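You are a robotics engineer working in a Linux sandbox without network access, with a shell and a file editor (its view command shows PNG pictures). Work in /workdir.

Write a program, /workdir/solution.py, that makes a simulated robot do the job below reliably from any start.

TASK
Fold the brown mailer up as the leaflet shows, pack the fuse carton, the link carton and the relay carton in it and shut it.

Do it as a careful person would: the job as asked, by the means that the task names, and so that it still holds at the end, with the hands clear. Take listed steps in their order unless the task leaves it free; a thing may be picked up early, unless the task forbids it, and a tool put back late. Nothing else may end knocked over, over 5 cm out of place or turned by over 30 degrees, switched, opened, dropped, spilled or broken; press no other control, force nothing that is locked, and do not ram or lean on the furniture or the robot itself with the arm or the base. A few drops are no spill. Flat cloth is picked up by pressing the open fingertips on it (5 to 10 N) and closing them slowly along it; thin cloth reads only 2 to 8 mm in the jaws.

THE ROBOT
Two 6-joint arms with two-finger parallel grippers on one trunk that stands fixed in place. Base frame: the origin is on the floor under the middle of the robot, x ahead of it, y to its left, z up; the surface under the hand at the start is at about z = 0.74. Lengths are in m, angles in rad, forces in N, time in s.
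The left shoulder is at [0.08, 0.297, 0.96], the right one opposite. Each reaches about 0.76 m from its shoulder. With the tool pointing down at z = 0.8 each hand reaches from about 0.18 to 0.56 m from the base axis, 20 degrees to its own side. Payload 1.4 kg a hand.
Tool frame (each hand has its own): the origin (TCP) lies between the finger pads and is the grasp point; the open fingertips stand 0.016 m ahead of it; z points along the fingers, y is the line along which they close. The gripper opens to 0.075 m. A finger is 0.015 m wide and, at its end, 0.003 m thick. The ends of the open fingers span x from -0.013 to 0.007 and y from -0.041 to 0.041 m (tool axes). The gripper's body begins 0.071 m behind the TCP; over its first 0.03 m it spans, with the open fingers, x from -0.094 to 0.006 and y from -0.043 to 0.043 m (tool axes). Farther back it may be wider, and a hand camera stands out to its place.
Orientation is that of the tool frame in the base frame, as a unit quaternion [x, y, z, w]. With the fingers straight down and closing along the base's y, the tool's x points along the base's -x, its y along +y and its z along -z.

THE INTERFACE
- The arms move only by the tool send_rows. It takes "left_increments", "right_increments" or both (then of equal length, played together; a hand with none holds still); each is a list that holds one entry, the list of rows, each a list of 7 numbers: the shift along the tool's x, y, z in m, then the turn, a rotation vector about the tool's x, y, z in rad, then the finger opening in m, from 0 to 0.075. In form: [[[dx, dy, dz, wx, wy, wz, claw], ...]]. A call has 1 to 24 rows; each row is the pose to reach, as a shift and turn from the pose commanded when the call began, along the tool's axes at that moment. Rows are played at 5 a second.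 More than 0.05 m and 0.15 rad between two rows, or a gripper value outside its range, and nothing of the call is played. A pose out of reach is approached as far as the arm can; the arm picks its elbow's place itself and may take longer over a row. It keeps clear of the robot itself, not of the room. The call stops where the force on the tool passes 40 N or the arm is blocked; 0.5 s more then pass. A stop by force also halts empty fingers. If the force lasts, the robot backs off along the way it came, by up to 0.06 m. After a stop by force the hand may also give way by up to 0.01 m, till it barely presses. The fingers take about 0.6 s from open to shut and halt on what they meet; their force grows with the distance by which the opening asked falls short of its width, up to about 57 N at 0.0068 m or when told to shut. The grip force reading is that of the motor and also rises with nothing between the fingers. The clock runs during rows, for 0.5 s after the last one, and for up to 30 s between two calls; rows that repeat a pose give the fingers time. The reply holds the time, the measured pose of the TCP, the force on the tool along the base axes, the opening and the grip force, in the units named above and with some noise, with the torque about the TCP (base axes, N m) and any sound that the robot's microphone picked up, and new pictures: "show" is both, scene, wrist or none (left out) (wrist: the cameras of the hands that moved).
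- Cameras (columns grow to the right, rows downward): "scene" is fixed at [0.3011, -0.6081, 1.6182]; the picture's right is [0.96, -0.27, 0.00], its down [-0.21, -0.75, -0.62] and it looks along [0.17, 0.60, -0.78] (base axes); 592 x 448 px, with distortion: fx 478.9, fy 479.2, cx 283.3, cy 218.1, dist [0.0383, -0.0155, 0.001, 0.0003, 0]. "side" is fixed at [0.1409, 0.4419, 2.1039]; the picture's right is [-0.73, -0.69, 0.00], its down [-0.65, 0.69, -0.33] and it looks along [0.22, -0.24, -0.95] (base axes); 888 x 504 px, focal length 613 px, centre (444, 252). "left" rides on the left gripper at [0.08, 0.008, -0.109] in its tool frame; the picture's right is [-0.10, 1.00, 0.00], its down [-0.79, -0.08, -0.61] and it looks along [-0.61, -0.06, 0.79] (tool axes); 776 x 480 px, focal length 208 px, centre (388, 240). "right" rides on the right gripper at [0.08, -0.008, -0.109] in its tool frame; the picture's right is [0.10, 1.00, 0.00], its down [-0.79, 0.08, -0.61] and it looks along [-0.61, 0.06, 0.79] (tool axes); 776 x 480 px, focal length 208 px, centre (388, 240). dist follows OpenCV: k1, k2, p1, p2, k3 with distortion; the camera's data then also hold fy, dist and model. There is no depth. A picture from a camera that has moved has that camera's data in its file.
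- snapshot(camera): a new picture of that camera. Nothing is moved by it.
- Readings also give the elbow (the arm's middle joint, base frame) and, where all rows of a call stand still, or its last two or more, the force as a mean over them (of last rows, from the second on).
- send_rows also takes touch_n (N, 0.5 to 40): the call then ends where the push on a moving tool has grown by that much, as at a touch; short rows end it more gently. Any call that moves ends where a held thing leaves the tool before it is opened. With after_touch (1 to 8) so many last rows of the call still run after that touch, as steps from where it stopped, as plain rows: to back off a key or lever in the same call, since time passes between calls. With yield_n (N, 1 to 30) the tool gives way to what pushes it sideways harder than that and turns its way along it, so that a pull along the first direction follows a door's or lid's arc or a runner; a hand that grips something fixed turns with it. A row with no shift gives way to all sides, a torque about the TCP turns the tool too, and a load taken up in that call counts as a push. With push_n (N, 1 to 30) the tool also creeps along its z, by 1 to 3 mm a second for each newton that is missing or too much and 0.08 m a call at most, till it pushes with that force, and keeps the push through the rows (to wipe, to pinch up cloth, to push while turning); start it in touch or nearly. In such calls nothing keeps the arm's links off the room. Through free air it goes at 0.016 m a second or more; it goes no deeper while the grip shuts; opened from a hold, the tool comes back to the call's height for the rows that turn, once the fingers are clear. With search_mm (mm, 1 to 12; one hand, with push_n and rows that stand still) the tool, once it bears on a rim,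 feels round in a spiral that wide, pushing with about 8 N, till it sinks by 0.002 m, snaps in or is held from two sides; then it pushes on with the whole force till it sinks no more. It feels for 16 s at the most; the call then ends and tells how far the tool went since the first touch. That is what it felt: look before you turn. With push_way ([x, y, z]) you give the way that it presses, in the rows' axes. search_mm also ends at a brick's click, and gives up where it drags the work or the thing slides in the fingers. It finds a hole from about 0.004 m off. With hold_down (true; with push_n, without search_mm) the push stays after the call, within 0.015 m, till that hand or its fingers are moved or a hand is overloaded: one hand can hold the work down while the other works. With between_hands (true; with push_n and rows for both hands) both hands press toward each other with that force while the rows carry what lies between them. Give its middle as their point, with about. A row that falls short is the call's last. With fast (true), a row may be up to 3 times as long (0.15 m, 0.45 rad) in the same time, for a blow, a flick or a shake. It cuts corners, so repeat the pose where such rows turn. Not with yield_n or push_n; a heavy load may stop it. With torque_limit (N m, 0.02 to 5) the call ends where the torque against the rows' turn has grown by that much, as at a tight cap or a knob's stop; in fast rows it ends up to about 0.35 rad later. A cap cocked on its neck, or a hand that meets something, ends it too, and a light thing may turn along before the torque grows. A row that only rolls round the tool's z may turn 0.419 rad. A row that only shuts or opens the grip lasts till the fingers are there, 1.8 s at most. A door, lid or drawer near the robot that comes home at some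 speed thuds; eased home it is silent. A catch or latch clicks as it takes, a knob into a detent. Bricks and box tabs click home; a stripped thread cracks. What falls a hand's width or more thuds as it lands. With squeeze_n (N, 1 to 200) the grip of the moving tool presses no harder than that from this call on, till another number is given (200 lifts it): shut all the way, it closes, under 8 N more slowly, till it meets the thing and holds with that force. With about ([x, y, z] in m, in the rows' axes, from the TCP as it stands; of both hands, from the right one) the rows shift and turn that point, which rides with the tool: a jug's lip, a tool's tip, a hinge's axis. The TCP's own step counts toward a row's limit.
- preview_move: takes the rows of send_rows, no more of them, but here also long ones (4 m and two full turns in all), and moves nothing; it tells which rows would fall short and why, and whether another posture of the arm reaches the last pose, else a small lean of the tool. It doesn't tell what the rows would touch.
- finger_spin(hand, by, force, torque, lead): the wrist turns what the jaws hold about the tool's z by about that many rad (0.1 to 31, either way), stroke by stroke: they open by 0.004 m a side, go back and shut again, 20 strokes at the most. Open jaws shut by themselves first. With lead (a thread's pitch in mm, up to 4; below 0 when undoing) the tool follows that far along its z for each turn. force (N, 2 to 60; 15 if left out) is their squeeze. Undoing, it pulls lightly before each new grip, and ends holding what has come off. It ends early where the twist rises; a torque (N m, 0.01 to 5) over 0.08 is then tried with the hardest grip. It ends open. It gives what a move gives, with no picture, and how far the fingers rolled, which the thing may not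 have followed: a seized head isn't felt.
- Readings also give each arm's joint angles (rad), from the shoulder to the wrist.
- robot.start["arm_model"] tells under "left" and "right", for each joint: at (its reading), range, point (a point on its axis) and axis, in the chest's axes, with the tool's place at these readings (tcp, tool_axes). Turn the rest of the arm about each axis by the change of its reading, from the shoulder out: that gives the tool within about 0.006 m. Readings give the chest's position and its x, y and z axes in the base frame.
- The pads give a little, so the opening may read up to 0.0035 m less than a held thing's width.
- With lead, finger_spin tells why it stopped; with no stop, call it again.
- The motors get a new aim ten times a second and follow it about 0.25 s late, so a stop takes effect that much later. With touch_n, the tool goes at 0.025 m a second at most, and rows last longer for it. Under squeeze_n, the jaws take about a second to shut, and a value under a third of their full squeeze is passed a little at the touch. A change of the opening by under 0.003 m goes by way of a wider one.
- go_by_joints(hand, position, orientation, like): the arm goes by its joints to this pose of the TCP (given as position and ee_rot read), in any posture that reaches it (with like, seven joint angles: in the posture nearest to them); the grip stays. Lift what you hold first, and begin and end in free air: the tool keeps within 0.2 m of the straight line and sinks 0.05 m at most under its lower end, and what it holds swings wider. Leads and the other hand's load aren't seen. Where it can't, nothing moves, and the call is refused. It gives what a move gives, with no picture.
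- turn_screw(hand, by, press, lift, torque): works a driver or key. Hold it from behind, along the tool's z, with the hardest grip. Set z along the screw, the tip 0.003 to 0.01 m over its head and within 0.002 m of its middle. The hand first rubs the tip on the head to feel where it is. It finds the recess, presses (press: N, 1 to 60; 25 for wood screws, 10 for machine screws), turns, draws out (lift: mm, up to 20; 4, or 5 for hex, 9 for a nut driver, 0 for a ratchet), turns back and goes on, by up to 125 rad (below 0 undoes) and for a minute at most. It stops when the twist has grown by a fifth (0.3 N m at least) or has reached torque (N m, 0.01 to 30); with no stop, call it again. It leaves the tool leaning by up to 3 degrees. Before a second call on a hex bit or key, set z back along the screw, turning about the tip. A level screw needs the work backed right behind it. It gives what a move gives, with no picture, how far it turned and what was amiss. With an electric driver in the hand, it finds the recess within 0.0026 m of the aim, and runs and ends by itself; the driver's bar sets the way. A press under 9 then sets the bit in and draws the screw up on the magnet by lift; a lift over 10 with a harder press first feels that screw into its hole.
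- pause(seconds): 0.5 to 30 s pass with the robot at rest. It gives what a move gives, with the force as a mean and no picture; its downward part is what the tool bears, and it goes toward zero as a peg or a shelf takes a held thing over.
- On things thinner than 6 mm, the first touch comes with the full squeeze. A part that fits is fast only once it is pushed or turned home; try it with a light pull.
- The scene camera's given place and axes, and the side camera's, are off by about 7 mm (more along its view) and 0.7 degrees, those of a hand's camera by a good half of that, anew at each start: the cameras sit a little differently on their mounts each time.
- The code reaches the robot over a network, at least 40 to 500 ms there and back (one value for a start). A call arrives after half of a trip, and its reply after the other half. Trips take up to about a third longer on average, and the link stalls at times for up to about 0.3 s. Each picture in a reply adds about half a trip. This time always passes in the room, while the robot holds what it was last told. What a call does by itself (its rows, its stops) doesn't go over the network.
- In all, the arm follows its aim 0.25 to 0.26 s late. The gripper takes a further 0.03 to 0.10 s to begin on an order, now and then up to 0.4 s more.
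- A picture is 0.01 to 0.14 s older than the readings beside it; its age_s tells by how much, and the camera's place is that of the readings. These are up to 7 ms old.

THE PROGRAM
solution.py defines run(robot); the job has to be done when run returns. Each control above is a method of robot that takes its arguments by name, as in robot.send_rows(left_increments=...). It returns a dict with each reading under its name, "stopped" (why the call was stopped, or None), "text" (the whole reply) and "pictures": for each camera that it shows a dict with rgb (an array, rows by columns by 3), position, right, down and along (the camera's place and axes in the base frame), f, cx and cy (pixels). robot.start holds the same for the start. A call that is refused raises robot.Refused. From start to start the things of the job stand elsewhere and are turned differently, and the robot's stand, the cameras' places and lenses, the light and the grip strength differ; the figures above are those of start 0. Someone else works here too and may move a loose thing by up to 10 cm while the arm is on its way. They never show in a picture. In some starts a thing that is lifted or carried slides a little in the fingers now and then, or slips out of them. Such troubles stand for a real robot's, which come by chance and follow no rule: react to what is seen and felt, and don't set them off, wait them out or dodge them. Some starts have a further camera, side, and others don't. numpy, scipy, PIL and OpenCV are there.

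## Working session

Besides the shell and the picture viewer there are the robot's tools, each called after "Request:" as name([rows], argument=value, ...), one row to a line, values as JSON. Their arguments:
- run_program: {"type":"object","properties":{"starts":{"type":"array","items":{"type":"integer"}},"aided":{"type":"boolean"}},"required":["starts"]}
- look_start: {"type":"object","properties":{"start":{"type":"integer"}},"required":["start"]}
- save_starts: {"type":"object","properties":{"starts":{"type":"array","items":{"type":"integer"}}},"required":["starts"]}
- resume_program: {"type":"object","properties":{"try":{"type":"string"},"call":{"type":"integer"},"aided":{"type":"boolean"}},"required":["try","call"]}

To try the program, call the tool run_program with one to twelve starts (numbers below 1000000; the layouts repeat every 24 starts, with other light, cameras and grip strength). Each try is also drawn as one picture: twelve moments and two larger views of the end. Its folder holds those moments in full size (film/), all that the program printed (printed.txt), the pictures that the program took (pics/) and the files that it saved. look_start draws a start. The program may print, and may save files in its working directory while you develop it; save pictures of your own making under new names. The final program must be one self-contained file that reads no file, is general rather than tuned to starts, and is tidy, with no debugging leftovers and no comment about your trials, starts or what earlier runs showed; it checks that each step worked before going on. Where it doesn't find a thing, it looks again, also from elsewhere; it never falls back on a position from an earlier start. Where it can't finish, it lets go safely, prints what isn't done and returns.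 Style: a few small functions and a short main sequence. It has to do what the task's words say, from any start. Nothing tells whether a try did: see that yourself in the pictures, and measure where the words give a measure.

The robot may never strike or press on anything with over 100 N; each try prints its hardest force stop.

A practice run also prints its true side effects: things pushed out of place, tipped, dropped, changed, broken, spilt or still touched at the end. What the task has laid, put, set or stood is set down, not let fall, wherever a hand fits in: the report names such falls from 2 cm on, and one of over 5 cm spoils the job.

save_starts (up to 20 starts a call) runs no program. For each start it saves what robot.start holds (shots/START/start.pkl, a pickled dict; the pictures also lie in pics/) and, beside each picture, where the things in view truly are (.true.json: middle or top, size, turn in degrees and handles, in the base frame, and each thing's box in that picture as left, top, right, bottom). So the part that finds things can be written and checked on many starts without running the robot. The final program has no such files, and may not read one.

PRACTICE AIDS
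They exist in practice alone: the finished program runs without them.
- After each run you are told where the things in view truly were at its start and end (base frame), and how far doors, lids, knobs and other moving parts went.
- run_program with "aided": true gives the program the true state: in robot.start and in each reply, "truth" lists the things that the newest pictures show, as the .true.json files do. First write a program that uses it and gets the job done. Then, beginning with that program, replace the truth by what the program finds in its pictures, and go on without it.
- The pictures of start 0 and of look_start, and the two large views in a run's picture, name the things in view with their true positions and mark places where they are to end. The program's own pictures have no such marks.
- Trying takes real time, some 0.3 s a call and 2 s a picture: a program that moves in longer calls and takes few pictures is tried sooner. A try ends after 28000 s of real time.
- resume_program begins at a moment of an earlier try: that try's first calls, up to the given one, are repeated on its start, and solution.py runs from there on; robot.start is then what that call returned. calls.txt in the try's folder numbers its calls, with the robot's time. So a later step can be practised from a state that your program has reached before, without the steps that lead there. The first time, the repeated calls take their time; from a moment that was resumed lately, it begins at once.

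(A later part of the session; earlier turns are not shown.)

```bash
cd /workdir && cat src/10_kin.py src/20_model.py src/30_arm.py
```

```text
import re
from collections import namedtuple
from contextlib import suppress
from functools import partial
from itertools import product

import cv2
import numpy as np
from numpy.linalg import inv, norm
from scipy.ndimage import map_coordinates
from scipy.optimize import least_squares
from scipy.spatial.transform import Rotation

TABLE = 740.0
X, Y, Z = np.eye(3)
WRIST = np.array([-44, 0, -166])


def turn(axis, degrees):
    return cv2.Rodrigues(np.radians(degrees) * np.asarray(axis, float))[0]


def pose(place=(0, 0, 0), axes=np.eye(3)):
    result = np.eye(4)
    result[:3, :3], result[:3, 3] = axes, place
    return result


def lying(x, y, heading):
    return pose([x, y, TABLE], turn(Z, heading))


def heading_of(frame):
    return np.degrees(np.arctan2(frame[1, 0], frame[0, 0]))


def hinge(point, axis, degrees):
    axes = turn(axis, degrees)
    return pose(point - axes @ point, axes)


def carry(frame, points):
    return np.asarray(points, float) @ frame[:3, :3].T + frame[:3, 3]


def nudge(six):
    return pose(six[:3], cv2.Rodrigues(np.asarray(six[3:], float))[0])


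def offset(start, end):
    """Shift and rotation vector from one pose to another, in the axes of the first."""
    step = np.linalg.inv(start) @ end
    return np.r_[step[:3, 3], Rotation.from_matrix(step[:3, :3]).as_rotvec()]


class Chain:
    """Kinematics of one arm."""

    def __init__(self, model, chest):
        self.used = [i for i, (low, high) in enumerate(model["range"]) if high > low]
        self.home = np.array(model["at"])[self.used]
        self.limits = np.array(model["range"])[self.used] + [0.01, -0.01]
        self.points = 1000 * (np.array(model["point"])[self.used] + chest)
        axes = np.array(model["axis"])[self.used]
        self.axes = axes / np.linalg.norm(axes, axis=1)[:, None]
        self.tool = pose(1000 * (np.array(model["tcp"]) + chest),
                         Rotation.from_matrix(np.transpose(model["tool_axes"])).as_matrix())

    def links(self, joints):
        frame, frames = np.eye(4), []
        for point, axis, angle in zip(self.points, self.axes, np.degrees(joints - self.home)):
            frame = frame @ hinge(point, axis, angle)
            frames.append(frame)
        return np.array(frames)

    def forward(self, joints):
        """The tool's pose and its Jacobian."""
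        frames = self.links(joints)
        tool = frames[-1] @ self.tool
        axes = np.einsum("nij,nj->ni", frames[:, :3, :3], self.axes)
        points = np.einsum("nij,nj->ni", frames[:, :3, :3], self.points) + frames[:, :3, 3]
        return tool, np.c_[np.cross(axes, tool[:3, 3] - points), axes].T

    def guess(self, goal):
        """The start posture, swung round toward a pose."""
        now, then = [np.arctan2(*(carry(p, WRIST) - self.points[0])[1::-1]) for p in (self.tool, goal)]
        return np.r_[self.home[0] + self.axes[0, 2] * (then - now), self.home[1:5], 0]

    def inverse(self, goal, joints, bend=lambda joints: joints, slack=0.12):
        """Joint angles for a pose of the tool, or None. With a joint at the end of its range the tool may lean by slack."""
        for _ in range(40):
            tool, jacobian = self.forward(bend(joints))
            miss = (offset(tool, goal).reshape(2, 3) @ tool[:3, :3].T).ravel()
            step = np.linalg.lstsq(jacobian, miss, rcond=1e-7)[0]
            step = np.linalg.lstsq(jacobian * (np.clip(joints + step, *self.limits.T) != joints), miss, rcond=1e-7)[0]
            if abs(step).max() < 5e-5:
                return joints if norm(miss[:3]) < 0.5 and norm(miss[3:]) < slack else None
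            joints = np.clip(joints + step * min(1, 0.4 / abs(step).max()), *self.limits.T)
        return None


def pointing(heading, tilt, roll=0):
    """Tool axes: the fingers lean from straight down by tilt toward heading, then roll."""
    return turn(Z, heading) @ turn(Y, 180 - tilt) @ turn(Z, -roll)


# The blank as it lies flat, in mm: x to the right, y toward the lid, z up from the table.
CARD = 3.0
MIDDLE = np.array([0, 45, CARD])


def both_halves(half):
    return half + [(-x, y) for x, y in half[::-1]]


def blank_panels():
    """name: (parent, point on the crease, axis of the crease, outline)"""
    ear = [(100, 62), (151, 62), (154.5, 66), (154.5, 104), (130, 117.5), (100, 120)]
    panels = {
        "floor": (None, (0, 0), X, both_halves([(103.4, -59), (103.4, 59)])),
        "front": ("floor", (0, -59), -X, both_halves(
            [(4, -112), (8, -115), (10, -121.7), (100, -121.7), (100, -59)])),
        "back": ("floor", (0, 59), X, both_halves([(100, 59), (100, 121.8)])),
        "lid": ("back", (0, 121.8), X, both_halves([(92, 121.8), (92, 236.2)])),
        "tuck": ("lid", (0, 236.2), X, both_halves(
            [(87.3, 236.2), (87.3, 271), (84.4, 282), (76, 290.4), (65, 293.3)])),
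    }
    for side in (1, -1):
        for name, parent, crease, outline in [
            ("front ear", "front", 100, [(x, -y) for x, y in ear[::-1]]),
            ("back ear", "back", 100, ear),
            ("outer", "floor", 103.4, [(103.4, -60), (166.4, -60), (166.4, 60), (103.4, 60)]),
            ("rim", ("outer", side), 166.4, [(166.4, -56), (173.2, -56), (173.2, 56), (166.4, 56)]),
            ("inner", ("rim", side), 173.2, [(173.2, -56), (233.5, -53), (233.5, 53), (173.2, 56)]),
            ("wing", "lid", 92, [(92, 124), (102, 126), (115, 133), (130, 148), (146, 172),
                                 (146, 211), (92, 229.5)]),
        ]:
            panels[name, side] = (parent, (side * crease, 0), -side * Y,
                                  [(side * x, y) for x, y in outline[::side]])
    return {name: (parent, np.r_[point, CARD / 2], axis, np.array(outline, float))
            for name, (parent, point, axis, outline) in panels.items()}


PANELS = blank_panels()


def panel_frames(angles):
    frames = {None: np.eye(4)}
    for name, (parent, point, axis, _) in PANELS.items():
        frames[name] = frames[parent] @ hinge(point, axis, angles.get(name, 0))
    return frames


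HAND_WEIGHT_AT = np.array([-35, 0, -85])
SAG = np.array([0, 1, 3.2, 3.1, 13, 7.5]) * 1e-5  # rad for each mm of lever
STIFFNESS = np.array([260, 320, 270, 24, 16, 10])  # N m for each rad

NO_PUSH = np.zeros(6)

Step = namedtuple("Step", "pose gap push", defaults=(0, NO_PUSH))


def touch(place, axes, point, gap=0, force=0 * Z, acting=None):
    """The step that brings a point of the hand to a place, pushing there or at another point."""
    lever = axes @ (point if acting is None else acting)
    return Step(pose(place - axes @ point, axes), gap, np.r_[force, np.cross(lever, force)])


def moved(frame, step):
    return Step(frame @ step.pose, step.gap, (step.push.reshape(2, 3) @ frame[:3, :3].T).ravel())


class Trouble(Exception):
    """A step did not work."""


def require(condition, complaint):
    if not condition:
        raise Trouble(complaint)


class Hand:
    """One arm. Poses are true ones in mm; bias holds by how much its joints are misread."""

    def __init__(self, name, start):
        self.name, self.side = name, 1 if name == "right" else -1
        self.chain = Chain(start["arm_model"][name], np.array(start["chest position"]))
        self.bias, self.base = np.zeros(6), np.eye(4)
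        self.gap = 1000 * start[name + "_finger_gap"]
        self.read(start)
        self.plan, self.push, self.berth = self.joints, NO_PUSH, None
        self.mount = inv(self.chain.forward(self.joints)[0]) @ camera_pose(start["pictures"][name])

    def read(self, reply):
        joints = np.array(reply[self.name + "_joint angles"])[self.chain.used]
        told = pose(1000 * np.array(reply[self.name + "_position"]),
                    Rotation.from_quat(reply[self.name + "_ee_rot"]).as_matrix())
        exact = self.chain.inverse(told, joints)
        self.joints = joints if exact is None else exact
        self.force = np.array(reply[self.name + "_ft_force"])
        self.opening = 1000 * reply[self.name + "_finger_gap"]

    def bend(self, joints):
        """The true joint angles: misread by a bias, and sagging under the hand's weight."""
        tool, jacobian = self.chain.forward(joints)
        lever = jacobian[2] + np.cross(jacobian[3:].T, tool[:3, :3] @ HAND_WEIGHT_AT)[:, 2]
        return joints + self.bias - SAG * lever

    def true(self, joints):
        return self.base @ self.chain.forward(self.bend(joints))[0]

    @property
    def at(self):
        return self.true(self.joints)

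    @property
    def step(self):
        return Step(self.true(self.plan), self.gap, self.push)

    def solve(self, goal, near):
        joints = self.chain.inverse(inv(self.base) @ goal, near, self.bend)
        require(joints is not None, f"the {self.name} hand cannot reach {goal[:3, 3].round()}")
        return joints

    def reaches(self, *steps):
        return all(self.chain.inverse(inv(self.base) @ step.pose, self.chain.guess(step.pose), self.bend, 0.001) is not None
                   for step in steps)

    def order(self, joints, push):
        """The pose to command so that the soft joints press with this force."""
        torques = self.chain.forward(joints)[1].T @ push / 1000
        return self.chain.forward(np.clip(joints + torques / STIFFNESS, *self.chain.limits.T))[0]

    def rows(self, path, counts):
        rows, joints = [], self.plan
        for last, step, count in zip(path, path[1:], counts):
            for share in np.arange(1, count + 1) / count:
                joints = self.solve(last.pose @ nudge(share * offset(last.pose, step.pose)), joints)
                rows.append((joints, step.gap, last.push + share * (step.push - last.push)))
        return rows

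    def increments(self, rows):
        start = self.order(self.plan, self.push)
        return [(np.r_[offset(start, self.order(joints, push)), gap] / [1e3, 1e3, 1e3, 1, 1, 1, 1e3]).tolist()
                for joints, gap, push in rows]


def row_count(last, step, speed, times=1):
    way = offset(last.pose, step.pose)
    return 1 + int(times * max(norm(way[:3]) / (0.2 * speed), norm(way[3:]) / 0.12,
                               norm((step.push - last.push)[:3]) / 6))


class Cell:
    def __init__(self, robot):
        self.robot, self.reply, self.clicks = robot, robot.start, 0
        self.left, self.right = Hand("left", robot.start), Hand("right", robot.start)
        self.hands = {-1: self.left, 1: self.right}
        self.scene = camera_pose(robot.start["pictures"]["scene"])

    def take(self, reply):
        self.reply = reply
        self.clicks += reply["text"].count("click")
        for hand in self.hands.values():
            hand.read(reply)

    def pause(self, seconds):
        self.take(self.robot.pause(seconds=seconds))

    def views(self, *cameras):
        self.pause(0.5)
        eyes = {"scene": self.scene, **{hand.name: hand.at @ hand.mount for hand in self.hands.values()}}
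        return [View(self.robot.snapshot(camera=name)["pictures"][name], eyes[name]) for name in cameras or eyes]

    def move(self, paths, speed=100, settle=0, **options):
        """Take each hand through its steps on straight lines, the hands keeping pace with each other."""
        paths = {hand: [hand.step, *steps] for hand, steps in paths.items()}
        counts = np.max([[row_count(*pair, speed) for pair in zip(path, path[1:])] for path in paths.values()], 0)
        rows = {hand: hand.rows(path, counts) for hand, path in paths.items()}
        self.play({hand: own + own[-1:] * settle for hand, own in rows.items()}, options)

    def swing(self, steps, **options):
        """Take each hand to its step through free air, all joints turning evenly."""
        ways = {hand: hand.solve(step.pose, hand.chain.guess(step.pose)) - hand.plan for hand, step in steps.items()}
        count = max(row_count(Step(hand.true(hand.plan + way * i / 8)), Step(hand.true(hand.plan + way * (i + 1) / 8)), 200, 8)
                    for hand, way in ways.items() for i in range(8))
        self.play({hand: [(hand.plan + way * (i + 1) / count, steps[hand].gap, NO_PUSH) for i in range(count)]
                   for hand, way in ways.items()}, options)

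    def play(self, rows, options, stops=0):
        """Send rows, 24 at a time."""
        while any(rows.values()):
            self.take(self.robot.send_rows(
                **{hand.name + "_increments": [hand.increments(own[:24])] for hand, own in rows.items()}, **options))
            if self.reply["stopped"] or "out of reach" in self.reply["text"]:
                return self.play(self.rows_left(rows, self.reply["stopped"] or "out of reach", stops), options, stops + 1)
            for hand, own in rows.items():
                hand.plan, hand.gap, hand.push = own[:24][-1]
            rows = {hand: own[24:] for hand, own in rows.items()}

    def rows_left(self, rows, stop, stops):
        """The rows to go on with after a stop. The only harmless one is for card that slid from between open fingers."""
        count = max(map(len, rows.values()))
        rows = {hand: rows.get(hand, count * [(hand.plan, hand.gap, hand.push)]) for hand in self.hands.values()}
        for hand in rows:
            hand.plan, hand.push = hand.joints, NO_PUSH
        slid = re.search(r"row (\d+) \((\w+) hand\): the held thing left", stop)
        require(slid and stops < 6, stop)
        hand = getattr(self, slid[2])
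        played = rows[hand][:int(slid[1])]
        require(played[-1][1] > 0, stop)
        nearest = np.argmin([norm(joints - hand.joints) for joints, *_ in played])
        return {hand: own[nearest:] for hand, own in rows.items()}
```

```bash
cd /workdir && cat src/50_fold.py
```

```text
FRICTION = 0.65
RIM = np.array([100, -5, 64.5])


class Worker:
    """A hand at the mailer. Its steps are given from the mailer's middle: x to the hand's own side, y away."""

    def __init__(self, mailer, side, heading=-90):
        self.mailer, self.cell, self.hand = mailer, mailer.cell, mailer.cell.hands[side]
        self.side, self.heading, self.flip = side, heading, np.diag([1, side, 1, 1])

    @property
    def other(self):
        return Worker(self.mailer, -self.side, self.heading)

    @property
    def frame(self):
        return self.mailer.pose @ pose(axes=turn(Z, -90 - self.heading)) @ np.diag([self.side, 1, 1, 1])

    def placed(self, step):
        step = moved(self.frame, step)
        return Step(step.pose @ self.flip, step.gap, step.push * np.repeat([1, self.side], 3))

    def local(self, tool):
        return inv(self.frame) @ tool @ self.flip

    def move(self, *steps, **options):
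        self.cell.move({self.hand: [self.placed(step) for step in steps]}, **options)

    def look(self, expect=()):
        self.mailer.look("scene", self.hand.name, expect=expect)

    def approach(self, step):
        """Swing to a step near the mailer, look from there, and follow if it has been moved meanwhile."""
        for _ in range(3):
            self.cell.swing({self.hand: self.placed(step)})
            self.look()
            if norm(offset(self.hand.step.pose, self.placed(step).pose)[:3]) < 15:
                return
        raise Trouble("the mailer does not stay in its place")

    def shift(self, *shifts, gap=None, **options):
        """Stop pressing, then go to places given from where the hand is."""
        here = Step(self.local(self.hand.step.pose), self.hand.gap if gap is None else gap)
        self.move(here, here, *[shifted(here, shift) for shift in shifts], **options)

    def pinch(self, step):
        self.move(step._replace(gap=0), settle=3, squeeze_n=200)
        self.check_pinch()

    def check_pinch(self):
        require(1.2 < self.hand.opening < 6, "the fingers do not hold the card")


def shifted(step, shift):
    return Step(pose(shift) @ step.pose, step.gap)


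def toward(angle):
    return turn(-Y, angle) @ X


def leaning(angle, tilt=35):
    """Tool axes for fingers that lie flat on a panel which has risen by this angle."""
    return turn(-Y, angle - 90) @ pointing(90, tilt)


def arc(start, end):
    return np.linspace(start, end, int(abs(end - start) / 7) + 2)


def rest(cell, *hands, out=370):
    cell.swing({hand: Step(pose([300, -hand.side * out, 960], pointing(0, 0)), 60) for hand in hands or cell.hands.values()})


def survey(mailer):
    """Find the blank, and picture it from postures like those of the work to come."""
    cell, shots = mailer.cell, []
    postures = [((230, 0, 110), leaning(90, 28)), ((190, 0, 90), leaning(40)), ((150, 60, 110), pointing(134, 38, -120)),
                ((60, -20, 90), leaning(90)), ((40, 0, 90), leaning(122)), ((25, -59, 90), pointing(180, 33)),
                ((60, -60, 100), pointing(90, 0)), ((200, -90, 180), pointing(100, 5))]
    rest(cell)
    views = cell.views()
    mailer.pose = lying(400, 0, -90)
    for worker in Worker(mailer, -1), Worker(mailer, 1):
        for place, axes in postures:
            cell.swing({worker.hand: worker.placed(touch(np.array(place), axes, 16 * Z, 60))})
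            shots.append((*cell.views(worker.hand.name), worker.hand, worker.hand.joints))
        rest(cell, worker.hand)
    scene, = cell.views("scene")
    require(np.mean(scene.table[views[0].card]) < 0.004, "the blank has been moved meanwhile")
    mailer.find(views)
    calibrate(cell, mailer, scene, shots)


def press(worker, place, axes, gap, force):
    steps = [touch(place, axes, (6, 0, 16), gap, -push * Z) for push in (0, force)]
    worker.cell.swing({worker.hand: worker.placed(shifted(steps[0], 90 * Z))})
    worker.move(shifted(steps[0], 6 * Z))
    worker.move(*steps, speed=15)


def glide(middle, way, degrees):
    """Stages of a turn about a point which at the same time goes its way."""
    return [pose(share * way) @ hinge(middle, Z, share * degrees) for share in np.linspace(0, 1, 12)]


def upright(hand, place):
    """The steepest tool axes with which the arm reaches a place on the table."""
    way = (place - hand.chain.points[0])[:2]
    heading = np.degrees(np.arctan2(way[1], way[0]))
    return pointing(heading, max(-8, (norm(way) - 440) / 4.3), -heading)


def press_tracks(cell, stages):
    """The ways of two small panels, one for each hand, that stay in easy reach for as many stages as can be."""
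    spots = [(x, y, CARD) for x, y in both_halves([(0, -85), (127, -88), (135, 0), (203, 0), (127, 88), (118, 185), (0, 265)])]
    tracks = np.array([carry(stage, spots) for stage in stages]).swapaxes(0, 1)

    def merit(pair):
        reach = np.max([norm((track - hand.chain.points[0])[:, :2], axis=1) for track, hand in zip(pair, cell.hands.values())], 0)
        fine = (reach < 520) & (np.min(pair, 0)[:, 0] > 345) & ((pair[0] - pair[1])[:, 1] > 170)
        return np.cumprod(fine).sum(), -reach.max()

    best = max(((left, right) for left in tracks for right in tracks), key=merit)
    require(merit(best)[0] > 1, "the blank cannot be reached with both hands")
    return np.array(best)[:, :merit(best)[0]]


def drag(mailer, way, degrees):
    """Slide and turn the flat blank under the fingertips of both hands."""
    cell, paths = mailer.cell, {}
    stages = [stage @ mailer.pose for stage in glide(carry(mailer.pose, MIDDLE), 1.1 * way, 1.1 * degrees)]
    for hand, places in zip(cell.hands.values(), press_tracks(cell, stages)):
        pushes = [8 * (FRICTION * step / (norm(step) + 0.05) - Z) for step in np.diff(places, axis=0, append=places[-1:])]
        paths[hand] = [touch(place, upright(hand, place), (3, 0, 16), 0, push) for place, push in zip(places, pushes)]
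    cell.swing({hand: shifted(path[0], 70 * Z) for hand, path in paths.items()})
    cell.move({hand: [shifted(path[0], 6 * Z)] for hand, path in paths.items()})
    cell.move({hand: [shifted(path[0], 0 * Z), *path] for hand, path in paths.items()}, speed=25)
    cell.move({hand: [shifted(path[-1], height * Z) for height in (0, 90)] for hand, path in paths.items()})
    note(f" drag {len(places)} aimed {stages[len(places) - 1][:2, 3].round()} {heading_of(stages[len(places) - 1]):.0f}")


def sideways(side, out):
    """The pose at which the front wall faces one hand and the lid the other."""
    return lying(403, -side * out, 90 - 90 * side)


def line_up(mailer, side):
    """Bring the blank near, then turn it sideways."""
    goal = sideways(side, 38)
    for _ in range(9):
        mailer.search()
        way, degrees = carry(goal, MIDDLE) - carry(mailer.pose, MIDDLE), heading_of(goal @ inv(mailer.pose))
        if abs(way[0]) < 15 and abs(way[1]) < 20 and abs(degrees) < 7:
            return rest(mailer.cell)
        drag(mailer, way, degrees if norm(way) < 70 else 0)
    raise Trouble("the blank does not follow the fingers")


def span(worker, crease, width, now):
    """Grip a panel between its crease and its edge and tip it up, so that the edge stays off the table."""
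    x, y, _ = crease = crease + CARD / 2 * Z
    width = (width * toward(now) + CARD / 2 * toward(now - 90))[0]
    gap, wide, angle = width + 7, min(75, width + 12), 52 - now

    def at_edge(clear, push=0 * Z):
        return touch(np.array([x + width + clear, y, 0]), leaning(84, 28), (6, -gap / 2, 16), gap, push)

    def at_crease(tip, inside, spread, order, push, share=1):
        return touch(crease - inside * X, leaning(90 + tip, 28), (6, spread / 2, 16), order,
                     -push * Z, (6, spread * (share - 0.5), 16))

    worker.approach(shifted(at_edge(5), 65 * Z))
    worker.move(shifted(at_edge(5), 6 * Z))
    worker.move(at_edge(5, -2 * Z), at_edge(-2, -2 * Z - 2 * X), speed=20, settle=1)
    inside = x + 2 - carry(worker.local(worker.hand.at), (6, gap / 2, 16))[0]
    worker.move(at_crease(-2.6, inside, gap, gap, 4, 0.5), at_crease(-2.6, inside, gap, gap, 13, 0.85), settle=2)
    force = np.clip(13 + 22 - worker.hand.force[2], 7, 20)
    note(f" span press {force:.0f}")
    worker.move(at_crease(-2.6, inside, gap, gap, force, 0.85), settle=1)
    worker.move(at_crease(-2.6, inside, gap - 2, 0, force, 0.85), settle=1, squeeze_n=14)
    note(" span closed")
    worker.move(*[at_crease(tip, inside, gap - 2, 0, force) for tip in (-2, -1.4, -0.8, -0.2, 0.4, 1.2, 3, 5)],
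                *[at_crease(tip, inside - 3.5, width, 0, force) for tip in arc(10, angle)], speed=40)
    note(f"span {angle:.0f} inside {inside:.0f} g {worker.hand.opening - width:.1f}")
    if worker.hand.opening > width - 9:
        worker.move(*[at_crease(angle - 12, inside - 3.5, width, order, push)
                      for order, push in [(0, force), (wide, force / 2), (wide, 0)]], speed=40)
    worker.shift(15 * Z, speed=40, squeeze_n=200)
    worker.move(shifted(at_edge(5), 65 * Z))


def on_card(crease, angle, reach, force=0 * Z):
    """The fingers pinching a panel that stands at an angle, so far from its crease."""
    return touch(crease + reach * toward(angle), leaning(angle), 16 * Z, 0, force)


def take_edge(worker, name, crease, width):
    """Tip a flat panel up, get the outer finger under it and pinch it. Gives how far from the crease."""
    angles, reach = worker.mailer.angles, width - 24
    for _ in range(5):
        if angles[name] + angles["back"] < 18:
            span(worker, crease * [1, 1, 0] + CARD / 2 * Z, width, max(0, angles[name]))
            worker.look({name: angles[name] + 12})
    now = angles[name] + angles["back"]
    require(now >= 18, "the edge stays on the table")
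    ready, way = on_card(crease, max(38, now - 12), reach), 35 * (X if now < 50 else toward(now))
    ready = ready._replace(gap=2 * (reach * toward(38)[2] - 8) / toward(38)[0])
    worker.cell.swing({worker.hand: worker.placed(shifted(ready, way + 45 * Z))})
    worker.move(shifted(ready, way), ready, speed=40)
    worker.pinch(ready)
    note("scoop")
    return reach


def work_crease(worker, steps, seconds, **options):
    """Card springs back: bend the panel far over and let the crease set there."""
    worker.move(*steps, **options)
    for waited in range(0, seconds, 30):
        worker.cell.pause(min(30, seconds - waited))
    note("over")


def let_go(worker, gap=26, back=60):
    worker.shift(0 * Z, -back * worker.local(worker.hand.at)[:3, 2], gap=gap, speed=60)
    note(" left")


def tow(worker, goal):
    """Slide the mailer to a pose by the wall that the hand pinches."""
    mailer, hand = worker.mailer, worker.hand
    stages = glide(mailer.pose[:3, 3], (goal - mailer.pose)[:3, 3], heading_of(goal @ inv(mailer.pose)))
    worker.cell.move({hand: [moved(stage, hand.step) for stage in stages]})
    mailer.pose = goal


def raise_front(mailer, side):
    worker, crease = Worker(mailer, side, 90 - 90 * side), np.array([59, 28, CARD / 2])
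    mailer.loose = ["front"]
    reach = take_edge(worker, "front", crease, 62.7)
    over = [on_card(crease, angle, reach, -angle / 35 * Z) for angle in arc(84, 139)]
    work_crease(worker, [on_card(crease, angle, reach, -2 * Z) for angle in arc(38, 84)] + over, 60)
    worker.move(*over[::-1])
    tow(worker, sideways(side, -62))
    let_go(worker)
    rest(worker.cell, worker.hand)
    mailer.look(expect={"front": 83})
    require(mailer.angles["front"] > 70, "the front wall has sprung back")


def raise_back(mailer, side):
    """The back wall is led by the tuck flap, at the far end of the lid, while the other hand holds the floor down."""
    worker, crease = Worker(mailer, side, 90 + 90 * side), np.array([59, 0, CARD / 2])
    mailer.loose, now = ["front", "tuck"], max(0, mailer.angles["back"])
    reach = take_edge(worker, "tuck", crease + 177.2 * toward(now), 57.1)
    mailer.loose.append("back")

    def lift(angle, force=0):
        return on_card(crease + 177.2 * toward(angle), np.interp(angle, [48, 142], [38, 112]), reach,
                       1.5 * toward(angle + 90) - force * toward(angle))

    press(worker.other, np.array([20, -10, CARD]), leaning(74, 16), 0, 12)
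    worker.move(*[lift(angle) for angle in arc(now + 3, 98)], lift(98, 5))
    note(" 98")
    worker.other.shift(75 * toward(80), [140, 0, 80])
    rest(worker.cell, worker.other.hand)
    over = [lift(angle, np.interp(angle, [98, 125], [5, 3])) for angle in arc(98, 142)]
    work_crease(worker, over, 60)
    worker.move(*over[::-1], *[lift(angle, 3) for angle in arc(98, 84)])
    let_go(worker)
    worker.shift([-130, 0, 10])
    mailer.look(expect={"back": 79, "tuck": -7})
    require(mailer.angles["back"] > 60, "the back wall has sprung back")


def front_grip(gap=0, force=0):
    return touch(np.array([25, -59, 40]), pointing(180, 33), 16 * Z, gap, -force * Z)


def release(mailer):
    if mailer.holder:
        let_go(Worker(mailer, mailer.holder.side))
        rest(mailer.cell, mailer.holder)
        mailer.holder = None


def hold_front(worker):
    """Pinch the front wall and press it to the table."""
    def ready():
        return moved(hinge(-59 * Y, X, 90 - worker.mailer.angles["front"]), front_grip(30))

    if worker.mailer.holder is not worker.hand:
        release(worker.mailer)
        worker.approach(shifted(ready(), 60 * Z))
        worker.move(ready(), speed=60)
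        worker.pinch(ready())
        worker.mailer.holder = worker.hand
        worker.move(front_grip(0, 8))
        note(" hold front")


def face_robot(worker):
    hold_front(worker)
    worker.move(front_grip(0, 1))
    tow(worker, lying(420, 0, -90))
    worker.move(front_grip(0, 8))
    worker.mailer.look()
    require(abs(heading_of(worker.mailer.pose) + 90) < 8, "the mailer has not turned along")


def fold_ear(worker, name):
    """Lead an ear round its upright crease with a fingertip."""
    wall, crease, axis, _ = PANELS[name, 1]
    along, force, axes = (-89, 0, pointing(190, 35)) if wall == "front" else (89, 0.7, pointing(134, 38, -120))
    angles = worker.mailer.angles

    def lead(angle, clear=6):
        frame = panel_frames(angles)[wall] @ hinge(crease, axis, angle)
        spot = np.interp(angle, [0, 60], [147, 139]), along, -clear
        return touch(carry(frame, spot), axes, 16 * Z, 0, force * angle / 150 * frame[:3, 2])

    hold_front(worker.other)
    worker.approach(shifted(lead(0, 30), [70, 0, 60]))
    worker.move(shifted(lead(0, 30), 40 * X), lead(0, 30))
    work_crease(worker, [lead(angle) for angle in arc(0, 152)], 20, speed=50)
    worker.move(*[lead(angle) for angle in arc(152, 70)], speed=50)
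    worker.shift([70, -10, 40])
    worker.look({(name, worker.side): 88})
    require(angles[name, worker.side] > 65, f"the {name} has sprung back")


def tuck_grip(angles, gap=0, force=0):
    frames, nod = panel_frames(angles), sum(angles.get(name, 0) for name in ("back", "lid", "tuck")) - 90
    return touch(carry(frames["tuck"], (56, 273, CARD / 2)), turn(X, max(4 - nod / 2, nod)) @ pointing(180, 42), 16 * Z, gap,
                 -force * frames["lid"][:3, 1])


def pinch_tuck(worker):
    """Take the standing lid by the corner of its tuck flap and draw it upright."""
    angles = worker.mailer.angles
    worker.approach(shifted(tuck_grip(angles, 70), [90, -20, 0]))
    worker.move(shifted(tuck_grip(angles, 70), 60 * X), tuck_grip(angles, 70), tuck_grip({"back": 90}, 30), speed=60)
    worker.pinch(tuck_grip({"back": 90}))
    worker.move(tuck_grip({"back": 90}, force=5), speed=40)
    note(" upright")


def raise_side(worker):
    """Lift the mailer so that the fingers get under a side flap, set it down again and lead the flap up to the ears."""
    def under(angle):
        """At first the flap's edge rests on the sloping back of the shut fingers, then their tip leads it."""
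        edge, slope = [103.4, 0, CARD / 2] + 130 * toward(angle) + CARD / 2 * toward(angle - 90), max(angle, 49)
        tip = edge - np.interp(angle, [12, 50], [20, 25]) * toward(slope) + 3.5 * toward(slope - 90)
        return touch(tip + np.interp(angle, [30, 80], [-42, -15]) * Y, leaning(33, 25), 16 * Z)

    worker.approach(shifted(under(12), [40, 0, 50]))
    worker.other.move(front_grip(), moved(pose(32 * Z) @ hinge(np.array([25, 0, 40]), Y, 3), front_grip()))
    note("lifted")
    worker.move(shifted(under(12), 40 * X), under(12), speed=50)
    worker.other.move(front_grip(), front_grip(0, 14), speed=50)
    note("down")
    worker.move(*[under(angle) for angle in arc(12, 90)], speed=60)
    note(" under")
    worker.look({("outer", worker.side): 84})
    require(worker.mailer.angles["outer", worker.side] > 55, "the side flap has not come up")
    worker.move(*[astride_side(angle) for angle in arc(90, 180)], speed=50)


def astride_side(angle):
    """The inner finger on the inner wall as it points at an angle, the outer one behind the outer wall."""
    reach = np.interp(angle, [90, 125, 180, 195, 232, 248, 270], [43, 46, 40, 37, 47, 39, 34])
    lean, clear = [np.interp(angle, [90, 125, 180, 195, 270], values) for values in ([33, 37, 47, 54, 90], [22, 18, 4.5, 4.5, 4.5])]
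    inner = RIM + reach * toward(angle) + 4.5 * toward(angle - 90)
    gap = np.clip((RIM[0] + clear - inner[0]) / toward(lean)[2], 1, 75)
    return touch(inner, leaning(lean, 25), (0, gap / 2, 16), gap)


def seat_tabs(worker):
    """Stroke the inner wall down between the fingers so that its tabs enter their slots, then press them home."""
    high = astride_side(270)
    require(worker.hand.opening < 25, "the inner wall is caught on the ears")
    for _ in range(3):
        if not worker.cell.clicks:
            worker.move(high._replace(gap=16), speed=30, squeeze_n=200)
            worker.move(high._replace(gap=1), settle=3, squeeze_n=5)
            note(" light")
            worker.move(shifted(high, -18 * Z)._replace(gap=1), speed=20, settle=1)
            note(" slid")
    require(worker.hand.opening < 13, "the inner wall is caught on the floor")
    top = np.array([carry(worker.local(worker.hand.at), 16 * Z)[0] - 2, -22, 67])
    steps = [touch(top, leaning(88, 25), (6, 0, 16), 0, -force * Z) for force in (0, 10, 17)]
    worker.move(high._replace(gap=18), shifted(steps[0], 8 * Z)._replace(gap=18), speed=50, squeeze_n=200)
    note(" off")
    worker.move(shifted(steps[0], 8 * Z), settle=1)
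    worker.move(*steps[:2], speed=15, settle=1)
    note(" p10")
    worker.move(steps[2], settle=2)
    note("p17")
    worker.shift(30 * Z, [50, -20, 50], speed=60)


def roll_side(worker):
    """Roll a side flap over the ears. For the first one the other hand draws the back wall upright, so that its ear lies low."""
    mailer, holder = worker.mailer, worker.other
    outer, rim, inner = [(name, worker.side) for name in ("outer", "rim", "inner")]
    hold_front(holder)
    if mailer.angles[inner]:
        worker.approach(shifted(astride_side(175), [55, 0, 70]))
        worker.move(shifted(astride_side(175), [55, 0, 18]), shifted(astride_side(175), 14 * Z), speed=50)
    else:
        raise_side(worker)
    worker.move(*[astride_side(angle) for angle in arc(180, 195)], speed=50)
    note("astride 195")
    mailer.angles.update({outer: 90, rim: 47, inner: 57})
    if not mailer.angles["inner", holder.side]:
        release(mailer)
        pinch_tuck(holder)
    for start, end in (195, 232), (232, 248), (248, 260), (260, 270):
        worker.move(*[astride_side(angle) for angle in arc(start, end)[1:]], speed=50)
        note(f" astride {end}")
    seat_tabs(worker)
    if not mailer.holder:
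        let_go(holder, 40, 50)
    rest(worker.cell, *[hand for hand in worker.cell.hands.values() if hand is not mailer.holder])
    require(worker.cell.clicks, "the tabs have not clicked home")
    mailer.angles.update({rim: 90, inner: 90, "back": 86, "front": 87, "tuck": 2, ("front ear", worker.side): 90, ("back ear", worker.side): 90})
    mailer.loose, worker.cell.clicks = ["lid"], 0
    mailer.look()
```

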